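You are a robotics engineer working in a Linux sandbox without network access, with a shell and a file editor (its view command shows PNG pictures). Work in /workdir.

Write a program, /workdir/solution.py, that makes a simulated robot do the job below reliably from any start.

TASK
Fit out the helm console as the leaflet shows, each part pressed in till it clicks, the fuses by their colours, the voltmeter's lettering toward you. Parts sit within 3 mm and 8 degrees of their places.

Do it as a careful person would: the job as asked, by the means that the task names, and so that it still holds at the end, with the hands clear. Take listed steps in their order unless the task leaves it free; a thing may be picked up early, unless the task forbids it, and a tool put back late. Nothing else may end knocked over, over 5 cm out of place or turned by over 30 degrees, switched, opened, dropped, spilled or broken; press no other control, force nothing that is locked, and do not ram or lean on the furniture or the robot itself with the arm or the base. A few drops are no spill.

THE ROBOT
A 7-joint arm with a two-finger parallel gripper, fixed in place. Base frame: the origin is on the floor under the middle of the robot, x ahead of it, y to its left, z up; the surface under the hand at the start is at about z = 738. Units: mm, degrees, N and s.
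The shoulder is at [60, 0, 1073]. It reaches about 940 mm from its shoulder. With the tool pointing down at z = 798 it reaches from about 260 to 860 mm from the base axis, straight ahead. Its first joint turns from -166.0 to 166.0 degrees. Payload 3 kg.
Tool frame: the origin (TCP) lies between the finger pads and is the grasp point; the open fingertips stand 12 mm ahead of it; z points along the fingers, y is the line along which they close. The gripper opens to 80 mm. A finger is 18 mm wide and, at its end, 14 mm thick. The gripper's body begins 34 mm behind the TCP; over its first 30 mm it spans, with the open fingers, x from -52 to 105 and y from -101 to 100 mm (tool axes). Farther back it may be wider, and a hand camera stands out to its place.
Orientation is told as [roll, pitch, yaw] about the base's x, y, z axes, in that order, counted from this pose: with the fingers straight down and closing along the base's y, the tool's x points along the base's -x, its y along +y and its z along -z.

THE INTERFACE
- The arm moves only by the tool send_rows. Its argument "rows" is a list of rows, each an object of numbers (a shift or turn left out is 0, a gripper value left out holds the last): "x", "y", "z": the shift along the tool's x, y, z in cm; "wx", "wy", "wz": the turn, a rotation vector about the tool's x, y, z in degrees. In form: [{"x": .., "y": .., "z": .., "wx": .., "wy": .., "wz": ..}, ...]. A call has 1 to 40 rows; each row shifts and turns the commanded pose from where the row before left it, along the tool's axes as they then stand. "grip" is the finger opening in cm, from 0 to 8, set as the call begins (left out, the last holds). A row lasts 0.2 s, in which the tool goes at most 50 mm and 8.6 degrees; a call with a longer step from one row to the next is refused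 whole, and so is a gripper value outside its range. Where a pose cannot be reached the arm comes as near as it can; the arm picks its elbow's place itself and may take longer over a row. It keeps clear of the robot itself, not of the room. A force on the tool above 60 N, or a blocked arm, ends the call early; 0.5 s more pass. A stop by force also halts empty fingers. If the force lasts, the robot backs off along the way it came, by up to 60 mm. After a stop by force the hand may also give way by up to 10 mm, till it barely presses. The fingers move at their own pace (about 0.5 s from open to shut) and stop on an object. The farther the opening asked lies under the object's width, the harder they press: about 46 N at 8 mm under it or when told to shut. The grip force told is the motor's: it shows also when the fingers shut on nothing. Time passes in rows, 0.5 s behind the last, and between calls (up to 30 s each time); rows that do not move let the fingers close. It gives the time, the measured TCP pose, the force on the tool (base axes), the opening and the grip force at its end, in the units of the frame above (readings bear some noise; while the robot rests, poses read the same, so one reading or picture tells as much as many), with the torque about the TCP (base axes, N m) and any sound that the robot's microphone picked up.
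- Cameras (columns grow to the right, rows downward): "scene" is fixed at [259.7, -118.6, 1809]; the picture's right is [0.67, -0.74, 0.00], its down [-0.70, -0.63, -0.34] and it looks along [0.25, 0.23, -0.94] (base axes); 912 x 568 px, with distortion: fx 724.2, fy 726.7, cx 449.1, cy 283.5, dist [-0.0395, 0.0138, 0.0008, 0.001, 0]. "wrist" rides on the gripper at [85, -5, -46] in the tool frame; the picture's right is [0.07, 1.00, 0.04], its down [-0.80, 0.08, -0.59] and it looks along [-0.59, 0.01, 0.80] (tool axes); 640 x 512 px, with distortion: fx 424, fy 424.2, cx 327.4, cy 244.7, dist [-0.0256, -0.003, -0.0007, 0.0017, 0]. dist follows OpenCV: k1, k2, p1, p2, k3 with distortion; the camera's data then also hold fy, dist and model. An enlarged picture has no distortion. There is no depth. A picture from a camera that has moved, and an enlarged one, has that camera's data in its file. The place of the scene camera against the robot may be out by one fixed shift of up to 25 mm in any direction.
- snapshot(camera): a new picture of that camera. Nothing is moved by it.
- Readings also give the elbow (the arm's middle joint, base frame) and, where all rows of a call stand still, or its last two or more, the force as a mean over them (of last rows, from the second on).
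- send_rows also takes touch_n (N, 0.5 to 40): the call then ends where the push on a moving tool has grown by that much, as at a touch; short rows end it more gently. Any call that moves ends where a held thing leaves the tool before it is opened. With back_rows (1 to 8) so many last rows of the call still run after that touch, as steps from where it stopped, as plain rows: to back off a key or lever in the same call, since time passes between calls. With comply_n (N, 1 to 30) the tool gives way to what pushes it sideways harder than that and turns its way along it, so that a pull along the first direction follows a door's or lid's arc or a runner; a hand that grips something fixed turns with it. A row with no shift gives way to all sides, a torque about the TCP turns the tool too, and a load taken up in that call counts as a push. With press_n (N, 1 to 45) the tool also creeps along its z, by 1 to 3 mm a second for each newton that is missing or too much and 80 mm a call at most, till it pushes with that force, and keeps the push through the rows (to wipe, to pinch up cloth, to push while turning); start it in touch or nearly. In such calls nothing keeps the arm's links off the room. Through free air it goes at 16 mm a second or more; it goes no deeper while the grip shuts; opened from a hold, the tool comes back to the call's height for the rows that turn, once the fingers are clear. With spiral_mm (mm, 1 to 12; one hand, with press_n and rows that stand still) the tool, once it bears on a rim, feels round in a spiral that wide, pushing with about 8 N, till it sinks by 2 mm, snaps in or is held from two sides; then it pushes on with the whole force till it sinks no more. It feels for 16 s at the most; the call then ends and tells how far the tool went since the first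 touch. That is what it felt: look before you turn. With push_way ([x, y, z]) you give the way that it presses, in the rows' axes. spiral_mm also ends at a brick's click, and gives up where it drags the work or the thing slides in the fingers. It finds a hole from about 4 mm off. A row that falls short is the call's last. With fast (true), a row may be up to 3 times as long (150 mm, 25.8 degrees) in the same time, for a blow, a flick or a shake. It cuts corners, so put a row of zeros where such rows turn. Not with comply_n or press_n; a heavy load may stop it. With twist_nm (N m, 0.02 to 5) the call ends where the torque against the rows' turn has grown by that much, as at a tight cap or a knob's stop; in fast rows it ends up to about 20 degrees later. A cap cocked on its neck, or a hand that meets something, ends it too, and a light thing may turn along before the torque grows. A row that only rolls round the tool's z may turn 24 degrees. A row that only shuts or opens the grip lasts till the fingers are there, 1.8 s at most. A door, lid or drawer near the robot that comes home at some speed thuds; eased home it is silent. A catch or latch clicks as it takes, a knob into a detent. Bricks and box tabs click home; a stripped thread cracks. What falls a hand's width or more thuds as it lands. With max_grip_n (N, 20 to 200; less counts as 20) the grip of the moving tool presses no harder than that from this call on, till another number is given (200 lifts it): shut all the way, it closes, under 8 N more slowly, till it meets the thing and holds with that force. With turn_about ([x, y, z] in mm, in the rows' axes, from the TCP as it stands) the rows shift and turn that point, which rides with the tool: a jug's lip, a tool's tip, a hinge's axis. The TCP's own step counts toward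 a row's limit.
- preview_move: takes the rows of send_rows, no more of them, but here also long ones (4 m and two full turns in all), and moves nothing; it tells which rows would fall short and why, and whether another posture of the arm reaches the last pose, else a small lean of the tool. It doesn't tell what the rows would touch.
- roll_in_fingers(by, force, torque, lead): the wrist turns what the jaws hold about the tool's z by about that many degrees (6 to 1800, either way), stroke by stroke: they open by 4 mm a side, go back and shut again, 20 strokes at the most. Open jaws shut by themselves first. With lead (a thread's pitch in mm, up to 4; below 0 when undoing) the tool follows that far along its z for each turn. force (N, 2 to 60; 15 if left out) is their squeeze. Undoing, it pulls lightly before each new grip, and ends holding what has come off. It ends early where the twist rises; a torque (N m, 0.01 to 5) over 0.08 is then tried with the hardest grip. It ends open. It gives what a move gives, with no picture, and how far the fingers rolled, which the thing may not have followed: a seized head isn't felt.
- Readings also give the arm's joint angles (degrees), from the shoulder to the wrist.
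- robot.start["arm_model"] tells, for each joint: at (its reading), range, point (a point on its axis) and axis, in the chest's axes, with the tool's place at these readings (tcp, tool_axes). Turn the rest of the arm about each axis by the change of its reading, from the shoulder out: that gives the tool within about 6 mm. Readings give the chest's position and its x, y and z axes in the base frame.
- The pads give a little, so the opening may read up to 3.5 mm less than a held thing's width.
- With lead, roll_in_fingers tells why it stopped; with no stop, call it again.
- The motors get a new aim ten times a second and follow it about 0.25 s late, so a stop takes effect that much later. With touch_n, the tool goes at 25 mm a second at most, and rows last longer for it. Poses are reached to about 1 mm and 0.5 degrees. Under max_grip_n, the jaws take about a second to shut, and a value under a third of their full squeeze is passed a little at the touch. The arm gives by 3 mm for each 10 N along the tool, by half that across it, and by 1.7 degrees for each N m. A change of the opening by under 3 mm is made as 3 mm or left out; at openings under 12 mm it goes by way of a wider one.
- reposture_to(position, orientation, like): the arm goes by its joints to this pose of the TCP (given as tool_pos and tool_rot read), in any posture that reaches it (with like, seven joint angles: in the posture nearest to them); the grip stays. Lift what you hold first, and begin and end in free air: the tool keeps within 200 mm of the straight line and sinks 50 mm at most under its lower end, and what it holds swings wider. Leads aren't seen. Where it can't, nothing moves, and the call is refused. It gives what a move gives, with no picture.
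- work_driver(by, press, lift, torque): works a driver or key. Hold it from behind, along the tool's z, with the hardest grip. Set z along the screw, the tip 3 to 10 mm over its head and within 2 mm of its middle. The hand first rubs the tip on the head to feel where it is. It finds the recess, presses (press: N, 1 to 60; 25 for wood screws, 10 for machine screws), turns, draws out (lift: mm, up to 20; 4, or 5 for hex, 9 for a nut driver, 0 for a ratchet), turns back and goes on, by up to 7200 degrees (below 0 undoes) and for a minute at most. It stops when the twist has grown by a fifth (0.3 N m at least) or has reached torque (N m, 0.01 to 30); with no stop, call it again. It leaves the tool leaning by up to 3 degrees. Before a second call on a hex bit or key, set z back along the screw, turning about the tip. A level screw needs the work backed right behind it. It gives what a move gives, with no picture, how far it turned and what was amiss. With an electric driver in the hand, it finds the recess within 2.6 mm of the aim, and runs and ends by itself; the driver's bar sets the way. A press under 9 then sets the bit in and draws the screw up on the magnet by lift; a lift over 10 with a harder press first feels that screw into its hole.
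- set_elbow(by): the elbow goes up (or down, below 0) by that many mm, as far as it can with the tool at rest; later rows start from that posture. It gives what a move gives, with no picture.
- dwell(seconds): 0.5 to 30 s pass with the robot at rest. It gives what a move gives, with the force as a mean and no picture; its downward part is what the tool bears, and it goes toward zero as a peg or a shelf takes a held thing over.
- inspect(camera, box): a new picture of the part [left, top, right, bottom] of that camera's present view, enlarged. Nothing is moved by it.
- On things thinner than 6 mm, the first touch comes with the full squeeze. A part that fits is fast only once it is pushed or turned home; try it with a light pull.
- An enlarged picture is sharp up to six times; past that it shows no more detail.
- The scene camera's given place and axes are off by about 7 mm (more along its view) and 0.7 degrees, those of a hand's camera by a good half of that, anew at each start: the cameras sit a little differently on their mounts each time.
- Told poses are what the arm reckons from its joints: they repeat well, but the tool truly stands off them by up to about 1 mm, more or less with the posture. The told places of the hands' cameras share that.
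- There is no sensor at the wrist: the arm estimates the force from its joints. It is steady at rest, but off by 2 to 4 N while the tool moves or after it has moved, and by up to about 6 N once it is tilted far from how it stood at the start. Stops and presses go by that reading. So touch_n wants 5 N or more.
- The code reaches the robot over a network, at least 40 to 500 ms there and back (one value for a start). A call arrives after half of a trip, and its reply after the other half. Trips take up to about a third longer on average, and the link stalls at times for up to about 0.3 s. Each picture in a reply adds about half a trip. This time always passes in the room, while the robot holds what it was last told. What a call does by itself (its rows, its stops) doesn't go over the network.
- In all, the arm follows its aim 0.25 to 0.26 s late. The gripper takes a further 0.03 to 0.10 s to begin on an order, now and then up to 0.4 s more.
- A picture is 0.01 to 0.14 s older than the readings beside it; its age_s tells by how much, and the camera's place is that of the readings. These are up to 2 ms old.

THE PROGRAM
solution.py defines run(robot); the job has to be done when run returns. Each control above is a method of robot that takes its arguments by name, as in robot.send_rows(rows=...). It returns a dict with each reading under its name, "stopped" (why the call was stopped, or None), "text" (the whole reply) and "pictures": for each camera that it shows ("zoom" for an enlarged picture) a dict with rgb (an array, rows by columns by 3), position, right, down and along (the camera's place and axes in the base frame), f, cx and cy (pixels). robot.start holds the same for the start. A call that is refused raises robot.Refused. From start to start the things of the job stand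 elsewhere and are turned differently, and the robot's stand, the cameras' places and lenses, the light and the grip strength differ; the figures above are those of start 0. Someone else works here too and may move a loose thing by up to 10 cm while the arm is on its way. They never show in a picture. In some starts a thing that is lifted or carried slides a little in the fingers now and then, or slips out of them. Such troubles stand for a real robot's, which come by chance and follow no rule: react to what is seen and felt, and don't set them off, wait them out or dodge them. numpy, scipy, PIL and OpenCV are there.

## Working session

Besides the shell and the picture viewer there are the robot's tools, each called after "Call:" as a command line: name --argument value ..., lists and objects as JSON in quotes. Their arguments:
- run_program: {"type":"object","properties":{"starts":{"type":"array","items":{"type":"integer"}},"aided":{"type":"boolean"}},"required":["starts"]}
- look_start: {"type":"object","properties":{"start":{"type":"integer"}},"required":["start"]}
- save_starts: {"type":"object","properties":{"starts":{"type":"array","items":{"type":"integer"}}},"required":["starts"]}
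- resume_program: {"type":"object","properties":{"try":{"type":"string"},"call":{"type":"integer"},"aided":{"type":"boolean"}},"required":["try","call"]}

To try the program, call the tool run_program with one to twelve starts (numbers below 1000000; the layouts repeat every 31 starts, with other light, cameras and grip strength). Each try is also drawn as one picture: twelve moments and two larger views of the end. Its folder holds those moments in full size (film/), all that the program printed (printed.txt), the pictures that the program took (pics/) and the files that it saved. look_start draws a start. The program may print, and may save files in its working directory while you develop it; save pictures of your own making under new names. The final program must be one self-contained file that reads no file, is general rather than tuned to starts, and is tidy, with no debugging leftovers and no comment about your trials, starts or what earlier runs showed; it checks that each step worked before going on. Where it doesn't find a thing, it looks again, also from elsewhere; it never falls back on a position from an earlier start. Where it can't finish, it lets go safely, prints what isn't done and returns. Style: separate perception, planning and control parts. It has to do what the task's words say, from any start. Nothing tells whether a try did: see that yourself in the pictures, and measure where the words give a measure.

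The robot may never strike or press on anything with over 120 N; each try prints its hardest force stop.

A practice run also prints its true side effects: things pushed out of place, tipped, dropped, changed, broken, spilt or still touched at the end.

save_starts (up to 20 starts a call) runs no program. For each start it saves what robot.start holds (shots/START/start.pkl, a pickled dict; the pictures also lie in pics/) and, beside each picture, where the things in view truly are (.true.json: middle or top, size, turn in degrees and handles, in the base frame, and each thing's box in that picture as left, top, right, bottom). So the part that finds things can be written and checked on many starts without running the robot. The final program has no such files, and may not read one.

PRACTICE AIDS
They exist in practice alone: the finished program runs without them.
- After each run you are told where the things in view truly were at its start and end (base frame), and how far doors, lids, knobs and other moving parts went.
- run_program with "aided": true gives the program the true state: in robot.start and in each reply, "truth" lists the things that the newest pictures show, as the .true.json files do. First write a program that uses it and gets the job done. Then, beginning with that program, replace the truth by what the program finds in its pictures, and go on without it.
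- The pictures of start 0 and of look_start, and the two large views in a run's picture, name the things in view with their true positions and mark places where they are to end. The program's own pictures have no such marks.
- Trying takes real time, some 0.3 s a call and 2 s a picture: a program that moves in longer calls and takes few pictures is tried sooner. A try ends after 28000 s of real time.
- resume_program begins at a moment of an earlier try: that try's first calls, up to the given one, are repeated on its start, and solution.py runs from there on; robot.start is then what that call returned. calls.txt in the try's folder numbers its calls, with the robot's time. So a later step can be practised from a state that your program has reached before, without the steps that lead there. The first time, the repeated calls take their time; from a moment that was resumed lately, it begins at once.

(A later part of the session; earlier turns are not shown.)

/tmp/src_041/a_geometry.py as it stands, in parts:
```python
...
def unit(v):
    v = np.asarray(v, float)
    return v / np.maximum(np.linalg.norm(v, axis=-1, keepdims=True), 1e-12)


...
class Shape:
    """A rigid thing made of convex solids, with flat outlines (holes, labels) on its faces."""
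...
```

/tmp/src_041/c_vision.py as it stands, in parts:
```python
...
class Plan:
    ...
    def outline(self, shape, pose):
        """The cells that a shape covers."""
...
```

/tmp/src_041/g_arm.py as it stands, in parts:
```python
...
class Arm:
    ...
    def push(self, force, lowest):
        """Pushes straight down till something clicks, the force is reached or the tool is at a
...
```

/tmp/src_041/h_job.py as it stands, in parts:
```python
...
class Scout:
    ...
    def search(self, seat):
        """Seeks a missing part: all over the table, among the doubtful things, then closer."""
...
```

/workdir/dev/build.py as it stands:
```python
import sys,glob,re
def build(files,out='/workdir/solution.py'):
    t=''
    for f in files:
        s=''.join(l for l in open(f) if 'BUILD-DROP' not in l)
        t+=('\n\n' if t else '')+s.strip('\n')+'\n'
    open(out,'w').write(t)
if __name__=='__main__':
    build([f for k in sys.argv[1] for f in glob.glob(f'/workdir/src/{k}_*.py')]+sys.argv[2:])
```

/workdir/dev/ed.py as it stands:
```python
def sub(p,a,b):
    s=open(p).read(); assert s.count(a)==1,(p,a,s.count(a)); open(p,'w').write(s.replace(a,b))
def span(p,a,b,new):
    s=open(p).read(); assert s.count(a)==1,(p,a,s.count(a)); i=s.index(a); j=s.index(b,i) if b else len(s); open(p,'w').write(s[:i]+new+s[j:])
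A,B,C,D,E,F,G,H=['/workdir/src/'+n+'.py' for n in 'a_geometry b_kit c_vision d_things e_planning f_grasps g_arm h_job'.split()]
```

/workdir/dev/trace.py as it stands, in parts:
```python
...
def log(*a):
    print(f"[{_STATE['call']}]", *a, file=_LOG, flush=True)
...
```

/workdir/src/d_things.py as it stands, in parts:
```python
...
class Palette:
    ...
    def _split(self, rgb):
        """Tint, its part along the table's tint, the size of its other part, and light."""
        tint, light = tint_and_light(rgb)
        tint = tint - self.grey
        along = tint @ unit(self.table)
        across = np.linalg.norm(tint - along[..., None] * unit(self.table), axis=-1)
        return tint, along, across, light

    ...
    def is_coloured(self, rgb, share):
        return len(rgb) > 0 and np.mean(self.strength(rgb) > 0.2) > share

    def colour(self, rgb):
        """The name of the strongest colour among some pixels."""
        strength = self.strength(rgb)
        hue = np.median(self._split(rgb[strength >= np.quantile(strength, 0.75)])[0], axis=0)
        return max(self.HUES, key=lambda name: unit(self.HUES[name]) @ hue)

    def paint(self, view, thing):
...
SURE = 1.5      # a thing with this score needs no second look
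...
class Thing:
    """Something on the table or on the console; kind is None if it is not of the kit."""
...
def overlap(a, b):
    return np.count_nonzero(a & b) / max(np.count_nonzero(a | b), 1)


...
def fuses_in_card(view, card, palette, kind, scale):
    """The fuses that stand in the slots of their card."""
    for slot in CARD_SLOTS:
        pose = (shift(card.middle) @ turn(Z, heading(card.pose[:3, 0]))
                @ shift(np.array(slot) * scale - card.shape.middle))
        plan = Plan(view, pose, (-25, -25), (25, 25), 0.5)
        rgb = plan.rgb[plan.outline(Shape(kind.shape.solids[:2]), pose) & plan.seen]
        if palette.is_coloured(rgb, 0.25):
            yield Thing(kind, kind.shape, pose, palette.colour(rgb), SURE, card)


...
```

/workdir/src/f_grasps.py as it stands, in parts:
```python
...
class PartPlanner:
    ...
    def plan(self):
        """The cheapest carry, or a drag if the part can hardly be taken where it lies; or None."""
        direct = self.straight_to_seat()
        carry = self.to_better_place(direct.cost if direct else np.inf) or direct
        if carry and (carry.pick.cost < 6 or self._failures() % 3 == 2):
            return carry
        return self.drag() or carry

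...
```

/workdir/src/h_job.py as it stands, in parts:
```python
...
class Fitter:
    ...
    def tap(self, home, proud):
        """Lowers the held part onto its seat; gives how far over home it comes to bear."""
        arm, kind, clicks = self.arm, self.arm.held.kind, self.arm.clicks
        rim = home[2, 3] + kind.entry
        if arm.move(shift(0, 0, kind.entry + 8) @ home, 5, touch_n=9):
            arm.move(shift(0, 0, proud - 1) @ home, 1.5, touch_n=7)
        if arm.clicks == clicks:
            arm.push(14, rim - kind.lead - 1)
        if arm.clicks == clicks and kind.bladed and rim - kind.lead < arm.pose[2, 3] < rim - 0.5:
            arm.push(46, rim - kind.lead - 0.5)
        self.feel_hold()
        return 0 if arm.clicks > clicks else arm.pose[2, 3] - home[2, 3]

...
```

View /tmp/m.png

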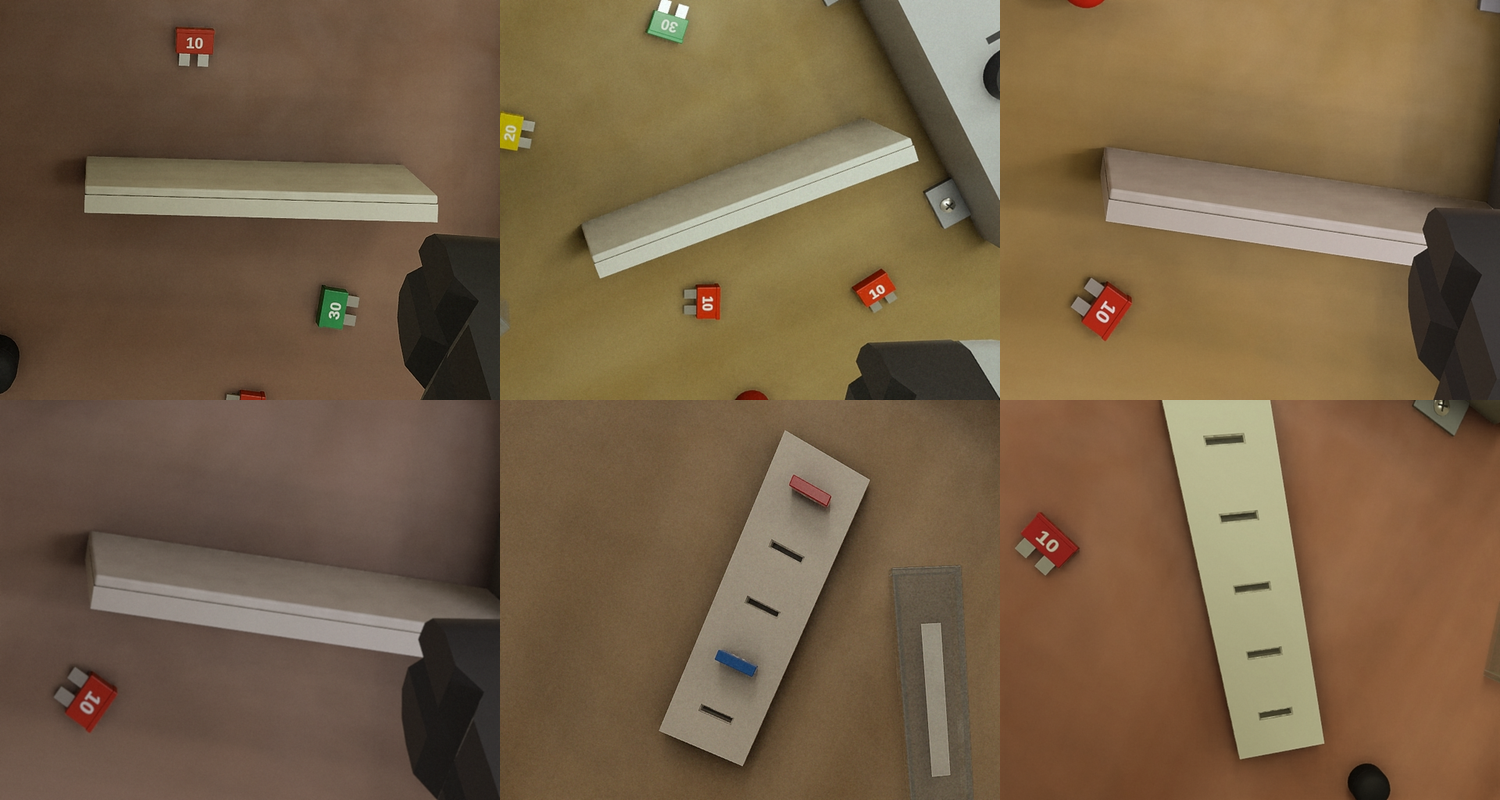

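```bash
cd /workdir/dev; python3 - <<'EOF'
from ed import *
sub(D,'''    def colour(self, rgb):
        """The name of the strongest colour among some pixels."""
        strength = self.strength(rgb)
        hue = np.median(self._split(rgb[strength >= np.quantile(strength, 0.75)])[0], axis=0)
        return max(self.HUES, key=lambda name: unit(self.HUES[name]) @ hue)
''','''    def _name(self, hue):
        return max(self.HUES, key=lambda name: unit(self.HUES[name]) @ hue)

    def colour(self, rgb):
        """The name of the strongest colour among some pixels."""
        strength = self.strength(rgb)
        strongest = rgb[strength >= np.quantile(strength, 0.75)]
        return self._name(np.median(self._split(strongest)[0], axis=0))

    def colour_against(self, rgb, white):
        """The colour of some pixels, however pale, beside white ones; or None if they have none."""
        hue = np.median(self._split(rgb)[0], axis=0) - np.median(self._split(white)[0], axis=0)
        return self._name(hue) if np.linalg.norm(hue) > 0.08 else None
''')
sub(D,'''        rgb = plan.rgb[plan.outline(Shape(kind.shape.solids[:2]), pose) & plan.seen]
        if palette.is_coloured(rgb, 0.25):
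            yield Thing(kind, kind.shape, pose, palette.colour(rgb), SURE, card)
''','''        body = plan.outline(Shape(kind.shape.solids[:2]), pose)
        white = plan.outline(card.shape, card.pose) & ~body & plan.seen
        if white.any() and overlap(body, body & plan.seen) > 0.5:
            if colour := palette.colour_against(plan.rgb[body & plan.seen], plan.rgb[white]):
                yield Thing(kind, kind.shape, pose, colour, SURE, card)
''')
EOF
cd /workdir; grep -n "passed its limit" runs/041_start2*/log.txt runs/038*/log.txt | cut -c1-260; cat src/g_arm.py
```

```text
runs/041_start220/log.txt:710:[611]     send {'grip': 3.6} [501.5 160.4 784.3] F [ 0.8 -2.9 -1. ] gap 36.0 stopped in row 1: the force on the tool passed its limit at 60 N (the readings are from after the stop) 
runs/041_start221/log.txt:759:[650]     send {'grip': 3.71} [630.2 156.4 798.4] F [-2.  -2.4  0.6] gap 37.2 stopped in row 1: the force on the tool passed its limit at 60 N (the readings are from after the stop) 
runs/041_start223/log.txt:224:[208]     send  [529.5 421.3 802.6] F [-2.8 -3.1  4.4] gap 19.5 stopped in row 2: the force on the tool passed its limit at 65 N (the readings are from after the stop) {'heard': 'snap'}
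runs/041_start224/log.txt:799:[669]     send  [425.8 437.2 796. ] F [-1.2 -2.4  3.7] gap 20.4 stopped in row 5: the force on the tool passed its limit at 98 N (the readings are from after the stop) 
runs/041_start225/log.txt:477:[416]     send  [575.5 528.1 803.4] F [-3.2  0.1  1.8] gap 18.7 stopped in row 3: the force on the tool passed its limit at 60 N (the readings are from after the stop) {'heard': 'snap'}
runs/038_start203/log.txt:884:[752]     send  [578.3 -90.7 797.4] F [ 2.3 -1.5  1. ] gap 19.2 stopped in row 5: the force on the tool passed its limit at 60 N (the readings are from after the stop) {'heard': 'snap'}
runs/038_start208/log.txt:598:[516]     send  [652.7  46.6 833.5] F [-0.2  2.8  2.3] gap 0.0 stopped in row 3: the force on the tool passed its limit at 82 N (the readings are from after the stop) {'heard': 'snap'}
from e_planning import *  # BUILD-DROP


# ======================================================================================
# Control: the arm and its camera
# ======================================================================================

class Setback(Exception):
    """A step did not work; the job looks again and tries anew."""


class NoWay(Setback):
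    """The arm cannot get to a posture."""


class Arm:
    """The robot's controls, in terms of poses."""

    def __init__(self, robot):
        self.robot = robot
        self.model = ArmModel(robot.start)
        self.clicks = 0
        self.held, self.held_gap = None, 0.0        # the held part's pose is in tool axes
        self._read(robot.start)
        self.aim = self.pose                        # the commanded pose
        self.lens = View(robot.start['pictures']['wrist'])
        self.told_camera = inverse(self.pose) @ self.lens.told
        self.mount = np.eye(4)

    def _read(self, reply):
        self.pose = reading_pose(reply)
        self.joints, self.gap = np.array(reply['joint angles']), reply['finger_gap']
        self.force = np.array(reply['force'])
        self.clicks += any(sound in str(reply.get('heard')) for sound in ('click', 'snap'))
        return reply

    def move(self, target, stride=20, **options):
        """Moves the commanded pose straight to a target; tells whether it got there."""
        six, (distance, angle) = difference(self.aim, target), apart(self.aim, target)
        count = int(np.clip(np.ceil(max(distance / stride, angle / 6)), 1, 40))
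        rows = []
        for k in range(count):
            axes = nudged(self.aim, six * k / count)[:3, :3]
            row = np.hstack([six[:3] @ axes / 10, six[3:] @ axes]) / count
            rows.append(dict(zip(('x', 'y', 'z', 'wx', 'wy', 'wz'), row.tolist())))
        stopped = self._read(self.robot.send_rows(rows=rows, **options))['stopped']
        if not stopped:
            self.aim = target
        elif "row's line" in stopped:
            got = difference(self.aim, self.pose)[:3] @ unit(six[:3])
            self.aim = nudged(self.aim, six * got / max(distance, 0.1))
        else:
            self.aim = self.pose
        return not stopped

    def rise(self, height, stride=20, **options):
        return self.move(shift(0, 0, height) @ self.aim, stride, **options)

    def grip(self, gap, force=200):
        self._read(self.robot.send_rows(rows=[{'z': 0}] * 2, max_grip_n=force,
                                        grip=float(np.clip(gap, 0, FULL_GAP)) / 10))

    def push(self, force, lowest):
        """Pushes straight down till something clicks, the force is reached or the tool is at a
        height, and eases off again; tells whether it clicked.

        The aim is led aside by as much as the arm will bend, so that the push stays straight.
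        """
        clicks, start, give = self.clicks, self.aim, self.model.give(self.joints, Z)
        offset, bias = start[2, 3] - self.pose[2, 3], np.clip(self.force[2], -3, 3)

        def aim(load):
            return nudged(shift(0, 0, self.pose[2, 3] + offset - start[2, 3]) @ start, -load * give)

        load = 0.0
        while self.clicks == clicks and load < force and self.pose[2, 3] > lowest:
            load, height = min(force, max(load + 2, self.force[2] - bias + 5)), self.pose[2, 3]
            if not self.move(aim(load), 0.8):
                break
            if self.pose[2, 3] < height - 1.5:      # it has given way
                load = min(load, 8)
        self.move(aim(0), 1.5)
        return self.clicks > clicks

    def hold(self, thing):
        self.held, self.held_gap = thing, self.gap

    def holds(self):
        return self.held is not None and self.gap > max(0.7, self.held_gap - 2.5)

    def release(self, gap):
        self.held = None
        self.grip(gap)

    def load(self):
        """Points of the held part, in tool axes."""
        if not self.held:
            return np.zeros((0, 3))
        return apply(self.held.pose, box_skin(self.held.shape, 15))

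    def swing(self, goal):
        """Goes to a posture by the joints; a way that the robot refuses is taken in halves."""
        span = np.abs(goal - self.joints).max()
        if span < 0.3 or self._reposture(goal):
            return
        if span < 10:
            raise NoWay('the robot refused a move')
        self.swing((self.joints + goal) / 2)
        self.swing(goal)

    def _reposture(self, goal):
        poses = self.model.tool_poses(np.linspace(self.joints, goal, 9))
        path = poses[:, :3, 3]
        bulge = np.linalg.norm(path - np.linspace(path[0], path[-1], 9), axis=1).max()
        if bulge > 120 or path[:, 2].min() < min(path[0, 2], path[-1, 2]) - 30:
            return False
        angles = Rotation.from_matrix((poses[-1] @ TOOL_DOWN)[:3, :3]).as_euler('xyz', True)
        try:
            reply = self.robot.reposture_to(position=path[-1].tolist(), orientation=angles.tolist(),
                                            like=goal.tolist())
        except self.robot.Refused:
            return False
        stopped = self._read(reply)['stopped']
        self.aim = self.pose if stopped else poses[-1]
        if stopped:
            raise Setback(f'the arm stopped on its way: {stopped}')
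        return True

    @property
    def camera(self):
        """The hand camera's pose in tool axes."""
        return self.told_camera @ self.mount

    def look(self, at=None, radius=0, past_load=True):
        """A picture from the hand's camera: the whole, or enlarged about a point."""
        blockers = [(finger_shape(self.gap), self.pose)]
        if self.held and past_load:
            load = self.load()
            blockers.append((Shape([load + 2 * unit(load - self.held.middle)]), self.pose))
        if at is None:
            picture = self.robot.snapshot(camera='wrist')['pictures']['wrist']
            return View(picture, self.mount, blockers)
        self.lens.pose, size = self.pose @ self.camera, self.lens.size
        half = size / 2 * np.clip(2 * radius * self.lens.pixels_per_mm(at) / size[1], 1 / 6, 1)
        middle = np.clip(self.lens.project(at), half, size - half)
        box = np.hstack([middle - half, middle + half]).round().tolist()
        picture = self.robot.inspect(camera='wrist', box=box)['pictures']['zoom']
        return View(picture, self.mount, blockers)
```

```bash
cd /workdir; W=170 dev/lg 041_start224 650 690; echo; W=170 dev/lg 041_start220 600 613; echo; W=170 dev/lg 041_start221 640 652;  echo; W=170 dev/lg 038_start208 503 518
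```

```text
[650] INHAND [0.2 0.6 -0.4 -0.2 -0.4 0.1] origin [-0.1 0.7 0.4] 0.93
[651] send [138.9 483.3 761.7] F [-0.5 -0.1 -0.8] gap 15.4 
[652] send [138.5 483.4 816.7] F [0. -0.5 -1.] gap 15.4 
[652] END take None
[652] BEGIN insert
[653] repo [426.4 438.8 857.6] F [-1. 0.3 -0.1] gap 15.4 
[654] CONSOLE [0.2 -0.5 0.6]
[655] INHAND [-0.5 0.1 -0.4 0. -0.1 0.] origin [-0.3 -0.5 0.4] 0.95
[655] HOME [426.3 438.5 798.] black boot lean 1 proud 0.0 entry 15.1
[656] send {'touch_n': 9} [426.2 438.7 821.1] F [-0.7 -0.3 -1.] gap 20.0 
[657] send {'touch_n': 7} [426.4 439.3 813.2] F [-0.5 0.4 0.] gap 20.4 @ 9: touch 
[658] send [425.9 438.1 809.9] F [-0.1 0.6 0.3] gap 20.4 
[659] send [426. 438.2 806.3] F [-0.9 0.5 0.2] gap 20.4 
[660] send [426.4 438.5 806.4] F [-1. -1.7 0.3] gap 20.4 
[660] TAP boot [426.3 438.5 798.] below rim 6.7
[661] send [425.9 437.7 803.] F [-1.1 -1. -0.5] gap 20.4 
[662] send [425.9 438. 802.4] F [0. -0.1 6.] gap 20.4 
[663] send [425.9 438.1 802.3] F [0. 0. 11.6] gap 20.4 
[664] send [425.8 438.1 802.3] F [0.5 0. 15.1] gap 20.4 
[665] send [425.9 438.2 802.3] F [-0.6 -1. 20.1] gap 20.4 
[666] send [426.1 438.2 800.7] F [0.1 -0.4 22.4] gap 20.4 
[667] send [426.1 438.1 798.8] F [-0.9 -0.3 24.7] gap 20.4 
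[668] send [426.1 438.1 798.7] F [-1.2 -0.6 30.6] gap 20.4 
[669] send [425.8 437.2 796.] F [-1.2 -2.4 3.7] gap 20.4 @ 5: the force on the tool passed its limit at 98 N (the readings are from after the stop) 
[670] send [425.8 437.3 795.9] F [-1.1 -4.7 4.3] gap 20.4 
[671] send {'grip': 2.71} [425.7 437.3 795.9] F [0.2 -0.5 0.8] gap 27.4 
[672] send [425.8 438.1 859.9] F [-1.6 0.1 -2.] gap 27.4 
[673] send {'grip': 0.0} [425.7 438.2 860.] F [-1.5 0.1 -1.9] gap 0.0 
[673] END insert None
[673] BEGIN press
[673] HOME [426.4 438.3 813.7] black boot press
[674] send {'grip': 0.0} [425.7 438.2 860.] F [-1.5 0.1 -1.7] gap 0.0 
[675] repo [426.5 438.7 873.4] F [-0.5 -0.5 -1.4] gap 0.0 
[676] CONSOLE [0.4 -0.4 0.5]
[677] send {'touch_n': 8} [427.1 438. 833.1] F [-0.5 0.6 -1.2] gap 0.0 
[678] send {'touch_n': 7} [427.4 438.4 818.3] F [-1. 0.5 -0.2] gap 0.0 @ 13: touch 
[679] send [426.9 438. 818.2] F [-0.3 0.8 5.2] gap 0.0 
[680] send [427. 438.2 818.2] F [0.7 0.2 10.4] gap 0.0 
[681] send [426.9 438.2 818.1] F [0.5 -0.3 16.5] gap 0.0 
[682] send [426.9 438.2 818.1] F [0.5 0.6 23.] gap 0.0 
[683] send [427.1 438.1 818.] F [-0.6 0.9 30.5] gap 0.0 
[684] send [427.1 438.2 817.9] F [-0.3 0.9 38.5] gap 0.0 
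[685] send [427.3 437.6 816.9] F [-1. -1.5 44.1] gap 0.0 {'heard': 'snap'}
[686] send [427.4 438.1 817.1] F [-1.6 -2.1 3.5] gap 0.0 
[687] send {'grip': 0.0} [427.4 438.1 817.1] F [-1.4 -2.2 3.3] gap 0.0 
[688] send [427.7 437.7 881.4] F [-0.9 -0.2 -0.6] gap 0.0 
[688] END press None
[688] SEAT black boot True
[688] PLAN black rocker [406.2 -129.5 -27.7] up [1. -0. 0.1] (True, 'w', 40, 'lean', 20, 64, 'cost', ([0.9, 0.3, 2.7, 3.9]), 'proud', 0.0) 1.1 s
[688] PLAN black rocker [-85.6 132.7 -28.4] up [1. -0. 0.1] (False, 'w', 40, 'lean', 12, 12, 'cost', ([1.1, 0.2, 0. , 7.4]), 'proud', 0.0) 2.1 s
[688] PLAN black rocker [-352.8 -134.7 -28.8] up [1. -0. 0.1] (True, 'w', 40, 'lean', 20, 64, 'cost', ([0.9, 0.9, 2.7, 4.4]), 'proud', 0.0) 1.0 s
[688] BEGIN take
[689] send {'grip': 5.23} [427.6 437.8 881.1] F [-1.1 -0.4 -0.7] gap 52.4 
[690] repo [541.4 163.2 816.7] F [0. 1.5 -0.7] gap 52.4 

[600] INHAND [0.3 0.2 -0.1 0. -0.2 -0.1] origin [0.2 0.2 0.1] 0.93
[600] HOME [501.5 160.4 784.2] black voltmeter lean 0 proud 0.0 entry 17.5
[601] send {'touch_n': 9} [501.3 160.7 809.6] F [-0.1 -3.6 1.5] gap 28.8 
[602] send {'touch_n': 7} [501.2 160.3 785.6] F [-0.3 -2.5 0.9] gap 28.8 @ 18: touch 
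[603] send [501.3 160.4 785.6] F [-0.3 -2.3 0.6] gap 28.8 
[603] TAP voltmeter [501.5 160.4 784.2] below rim 16.1
[604] send [501.1 160.4 785.5] F [0.2 -2.4 4.4] gap 28.8 
[605] send [501.2 160.5 785.5] F [-0.5 -2.7 9.1] gap 28.8 
[606] send [501.3 160.2 785.4] F [-0.5 -0.8 12.8] gap 28.8 
[607] send [501.2 160.3 785.4] F [0.4 -2.4 17.2] gap 28.8 
[608] send [501.2 160.2 785.2] F [0.8 0. 20.9] gap 28.8 
[609] send [501.5 160.5 784.5] F [4. 1.1 23.4] gap 28.8 {'heard': 'snap'}
[610] send [501.6 160.5 784.5] F [1.5 -1.7 0.1] gap 28.8 
[611] send {'grip': 3.6} [501.5 160.4 784.3] F [0.8 -2.9 -1.] gap 36.0 @ 1: the force on the tool passed its limit at 60 N (the readings are from after the stop) 
[612] send [500.7 160.2 849.8] F [-1.3 0.1 -1.3] gap 39.2 
[613] send {'grip': 0.0} [500.9 160.3 849.5] F [-1.3 -0.2 -1.3] gap 0.0 
[613] END insert None
[613] SEAT black voltmeter True
[613] PLAN red boot [-319.5 44.7 -29.5] up [0. -0. 1.] (True, 'w', 20, 'lean', 0, 0, 'cost', ([0., 0., 0., 0.]), 'proud', 0.0) 0.2 s
[613] BEGIN take

[640] send {'grip': 0.0} [708. -351.7 775.6] F [-0.4 -2.1 1.9] gap 30.2 
[641] INHAND [0.5 -0.1 -0.2 0.1 -0. 0.] origin [-0. 0.5 0.1] 0.94
[642] send [708.7 -351.6 785.9] F [-1.4 -2. 0.] gap 30.2 
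[643] send [709.2 -346. 841.1] F [-2. -1.9 -1.4] gap 30.2 
[643] END take None
[643] BEGIN insert
[644] repo [629.9 156.7 902.3] F [-0.4 -2.8 0.4] gap 30.2 
[645] repo [630.2 155.5 858.] F [-1.5 -1.4 -0.6] gap 30.2 
[646] CONSOLE [0.5 -0.4 0.1]
[647] INHAND [-0.2 -0.1 0.1 -0.1 0.2 0.] origin [0. 0.2 -0.] 0.96
[647] HOME [630.6 156.4 797.8] black voltmeter lean 10 proud 0.0 entry 18.2
[648] send {'touch_n': 9} [630.9 156.8 824.] F [-1.6 -2.6 -1.1] gap 30.2 
[649] send {'touch_n': 7} [630.5 156.4 797.9] F [-0.2 -0.4 -1.3] gap 30.2 @ 19: touch {'heard': 'snap'}
[649] TAP voltmeter [630.6 156.4 797.8] below rim 18.2
[650] send {'grip': 3.71} [630.2 156.4 798.4] F [-2. -2.4 0.6] gap 37.2 @ 1: the force on the tool passed its limit at 60 N (the readings are from after the stop) 
[651] send [630.6 150.9 862.9] F [0.3 -0.1 -1.3] gap 40.3 
[652] send {'grip': 0.0} [630.7 150.8 863.1] F [0.2 0.4 -1.] gap 0.0 
[652] END insert None
[652] SEAT black voltmeter True
[652] PLAN red boot [-322. 45.3 -30.4] up [-0. 0. 1.] (True, 'w', 21, 'lean', 0, 0, 'cost', ([0., 0., 0., 0.]), 'proud', 0.0) 0.2 s
[652] BEGIN take

[503] send {'grip': 0.0} [652. 9.7 866.1] F [0.3 2.2 0.1] gap 0.0 
[504] repo [651.6 10. 912.5] F [-2.2 0.1 -1.9] gap 0.0 
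[505] repo [653.3 45.4 895.5] F [0.9 3.1 -0.1] gap 0.0 
[506] CONSOLE [0.6 -0.3 0.4]
[507] send {'touch_n': 8} [653.4 45. 851.] F [1. 2.5 1.4] gap 0.0 
[508] send {'touch_n': 7} [653.4 45.9 838.6] F [0.5 1.3 -0.2] gap 0.0 @ 12: touch 
[509] send [652.5 45.5 838.5] F [0.3 3.3 5.6] gap 0.0 
[510] send [652.8 46.4 838.3] F [1.5 3.1 9.5] gap 0.0 
[511] send [652.8 46.9 838.1] F [1.7 3.1 13.5] gap 0.0 
[512] send [652.6 46.8 838.1] F [1. 4.3 18.9] gap 0.0 
[513] send [652.7 46.9 837.6] F [1. 2.9 24.7] gap 0.0 
[514] send [652.4 46.9 837.1] F [2.4 3. 29.5] gap 0.0 
[515] send [652.7 47. 836.7] F [2.9 3.6 32.8] gap 0.0 
[516] send [652.7 46.6 833.5] F [-0.2 2.8 2.3] gap 0.0 @ 3: the force on the tool passed its limit at 82 N (the readings are from after the stop) {'heard': 'snap'}
[517] send [653.1 44.6 833.2] F [-0.3 2.7 2.] gap 0.0 
[518] send {'grip': 0.0} [653.2 44.7 833.2] F [-0.3 2.4 1.7] gap 0.0 
```

```bash
cd /workdir; grep -H "passed its limit" runs/0[1-4]*/log.txt | sed 's/(the readings.*stop)//; s/the force on the tool passed its limit//' | cut -c1-200; python3 - <<'EOF'
import glob,re
for f in sorted(glob.glob('/workdir/runs/0[34][18]_*/log.txt')):
    L=open(f).read().split('\n'); s=''
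    for i,l in enumerate(L):
        if 'TAP boot' in l and float(l.split()[-1])>4:
            seq=[]
            for m in L[i+1:]:
                g=re.search(r'send\s+\[(.*?)\] F \[(.*?)\]',m)
                if not g: break
                seq.append((float(g.group(1).split()[2]),float(g.group(2).split()[2]),'snap' in m))
            loaded=[q for q in seq if q[1]>5 or q[2]]
            if loaded: s+=f' | max {max(q[1] for q in seq):.0f} slid {loaded[0][0]-loaded[-1][0]:.1f} {"click" if any(q[2] for q in seq) else "-"}'
    print(f.split('/')[-2],s)
EOF
```

```text
runs/014_start3/log.txt:[127]     send  [568.7  78.5 806.8] F [-0.3 -0.5  0.1] gap 0.0 stopped in row 1:  at 64 N  {'heard': 'snap', 'stops so far': '1, the hardest at 64 N'}
runs/014_start3/log.txt:[316]     repo  [ 369.4 -337.6  907.8] F [-0.8  2.4  2. ] gap 60.5  at 75 N  {'stops so far': '2, the hardest at 75 N'}
runs/014_start3/log.txt:[316] SETBACK the arm stopped on its way:  at 75 N ; the commanded pose is now the measured one
runs/015_start3/log.txt:[112]     send  [611.6 405.9 743.7] F [ 0.2 -0.5  2.9] gap 0.0 stopped in row 1:  at 60 N  
runs/019_start3/log.txt:[118]     send {'press_n': 8} [ 501.4 -100.9  743.7] F [0.4 0.8 0.1] gap 0.0 stopped in row 4:  at 60 N  
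runs/025_start162/log.txt:[228]     send  [351.5 578.9 802.7] F [-1.6 -2.2  2.3] gap 17.9 stopped in row 3:  at 68 N  
runs/026_start165/log.txt:[252]     send  [445.9 497.4 804.2] F [-1.7  0.3  3.4] gap 18.1 stopped in row 4:  at 60 N  
runs/026_start169/log.txt:[139]     send {'touch_n': 6} [233.3 318.8 746.9] F [-1.3  0.  -0.6] gap 18.7 stopped in row 9:  at 60 N  
runs/026_start170/log.txt:[291]     send  [190.6 598.9 811.7] F [ 0.3 -0.2  0.6] gap 17.4 stopped in row 4:  at 60 N  
runs/026_start174/log.txt:[588]     send  [449.5 343.3 799.8] F [-1.5 -1.7 -0.7] gap 20.9 stopped in row 3:  at 69 N  {'heard': 'snap'}
runs/030_start175/log.txt:[676]     send {'touch_n': 6} [430.4 605.4 776.4] F [-0.3 -1.5  0.1] gap 0.0 stopped in row 10:  at 60 N  
runs/030_start181/log.txt:[781]     send {'touch_n': 6} [421.7 210.9 765. ] F [-0.7 -0.1  0.9] gap 29.9 stopped in row 11:  at 60 N  
runs/030_start183/log.txt:[1371]     send {'grip': 0.0} [551.5 372.9 794.1] F [1.  1.7 4.2] gap 39.5 stopped in row 1:  at 60 N  
runs/030_start183/log.txt:[2318]     send {'touch_n': 6} [164.1 487.4 761.6] F [-0.6 -0.5 -1. ] gap 35.8 stopped in row 10:  at 60 N  
runs/030_start184/log.txt:[1702]     send {'grip': 0.0} [525.  349.7 791.6] F [ 0.8  1.1 -1.6] gap 23.8 stopped in row 1:  at 60 N  
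runs/031_start197/log.txt:[289]     send {'touch_n': 6} [420.1 212.3 761.3] F [-0.2 -0.4  0.6] gap 17.8 stopped in row 9:  at 60 N  
runs/034_start188/log.txt:[232]     send  [420.3 519.7 818.1] F [-1.7  0.9  1.6] gap 18.9 stopped in row 5:  at 63 N  {'heard': 'snap'}
runs/034_start193/log.txt:[216]     send  [349.8 580.4 802.6] F [-0.1  1.7 -1.1] gap 18.0 stopped in row 3:  at 60 N  {'heard': 'snap'}
runs/037_start188/log.txt:[237]     send  [433.5 511.4 828.3] F [-0.8  0.9  2.4] gap 0.0 stopped in row 7:  at 60 N  
runs/037_start188/log.txt:[276]     send  [420.7 519.7 818. ] F [-3.5 -1.6  2.5] gap 18.9 stopped in row 4:  at 60 N  {'heard': 'snap'}
runs/037_start188/log.txt:[385]     send {'touch_n': 6} [523.1 289.4 766.2] F [ 1.7 -1.1  0.2] gap 9.9 stopped in row 11:  at 60 N  
runs/037_start198/log.txt:[442]     send  [367.2 497.4 816. ] F [-4.2 -1.2  8.2] gap 10.2 stopped in row 6:  at 62 N  
runs/038_start203/log.txt:[752]     send  [578.3 -90.7 797.4] F [ 2.3 -1.5  1. ] gap 19.2 stopped in row 5:  at 60 N  {'heard': 'snap'}
runs/038_start208/log.txt:[516]     send  [652.7  46.6 833.5] F [-0.2  2.8  2.3] gap 0.0 stopped in row 3:  at 82 N  {'heard': 'snap'}
runs/041_start220/log.txt:[611]     send {'grip': 3.6} [501.5 160.4 784.3] F [ 0.8 -2.9 -1. ] gap 36.0 stopped in row 1:  at 60 N  
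runs/041_start221/log.txt:[650]     send {'grip': 3.71} [630.2 156.4 798.4] F [-2.  -2.4  0.6] gap 37.2 stopped in row 1:  at 60 N  
runs/041_start223/log.txt:[208]     send  [529.5 421.3 802.6] F [-2.8 -3.1  4.4] gap 19.5 stopped in row 2:  at 65 N  {'heard': 'snap'}
runs/041_start224/log.txt:[669]     send  [425.8 437.2 796. ] F [-1.2 -2.4  3.7] gap 20.4 stopped in row 5:  at 98 N  
runs/041_start225/log.txt:[416]     send  [575.5 528.1 803.4] F [-3.2  0.1  1.8] gap 18.7 stopped in row 3:  at 60 N  {'heard': 'snap'}
031_start186  | max 17 slid 1.2 click | max 11 slid 0.9 click
031_start187 
031_start188 
031_start189  | max 28 slid 4.4 click | max 11 slid 1.1 click
031_start190  | max 25 slid 2.1 click | max 14 slid 1.2 click
031_start191  | max 16 slid 1.1 click | max 16 slid 0.9 click
031_start192  | max 7 slid 0.0 click
031_start193  | max 0 slid 0.0 click
031_start194  | max 43 slid 6.1 - | max 25 slid 10.1 -
031_start195  | max 10 slid 1.3 click | max 13 slid 0.9 click
031_start196  | max 3 slid 0.0 click
031_start197  | max 35 slid 1.3 click | max 35 slid 1.6 click
038_start202  | max 32 slid 4.6 click | max 40 slid 4.9 click
038_start203  | max 48 slid 5.8 - | max 38 slid 5.8 click
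038_start204  | max 19 slid 1.3 click | max 12 slid 0.9 click
038_start205  | max 8 slid 1.1 click
038_start206  | max 45 slid 5.8 - | max 27 slid 4.2 click
038_start207  | max 18 slid 1.0 click | max 22 slid 0.9 click
038_start208 
038_start209  | max 11 slid 1.2 click | max 17 slid 1.3 click
038_start210  | max 46 slid 5.6 - | max 35 slid 4.8 click
038_start211  | max 26 slid 3.2 click | max 20 slid 1.1 click
038_start212  | max 36 slid 1.5 click | max 23 slid 1.3 click
038_start213 
041_start214  | max 48 slid 5.6 - | max 50 slid 5.2 -
041_start215  | max 10 slid 0.9 click | max 10 slid 1.1 click
041_start216 
041_start217  | max 11 slid 1.1 click | max 10 slid 1.1 click
041_start218  | max 10 slid 1.0 click | max 11 slid 0.9 click
041_start219  | max 40 slid 1.3 click | max 30 slid 1.1 click
041_start220  | max 24 slid 1.2 click | max 22 slid 1.1 click
041_start221  | max 26 slid 4.4 click | max 30 slid 7.0 click
041_start222  | max 27 slid 1.3 click | max 34 slid 4.9 click
041_start223  | max 21 slid 1.3 click | max 36 slid 3.7 click
041_start224  | max 51 slid 6.7 - | max 31 slid 3.7 -
041_start225  | max 12 slid 1.2 click | max 25 slid 1.1 click
```

```bash
cd /workdir/dev; python3 - <<'EOF'
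from ed import *
sub(H,'''        if arm.clicks == clicks:
            arm.push(46, home[2, 3] + (stop.proud + 0.4 if stop.proud else -2.5))
''','''        force = 17 if held.kind.soft else 46        # more would make it slide in the fingers
        if arm.clicks == clicks:
            arm.push(force, home[2, 3] + (stop.proud + 0.4 if stop.proud else -2.5))
''')
EOF
cd /workdir; awk 'length>100' src/*.py; python3 dev/build.py abcdefgh dev/trace.py
```

```text
(no output)
```

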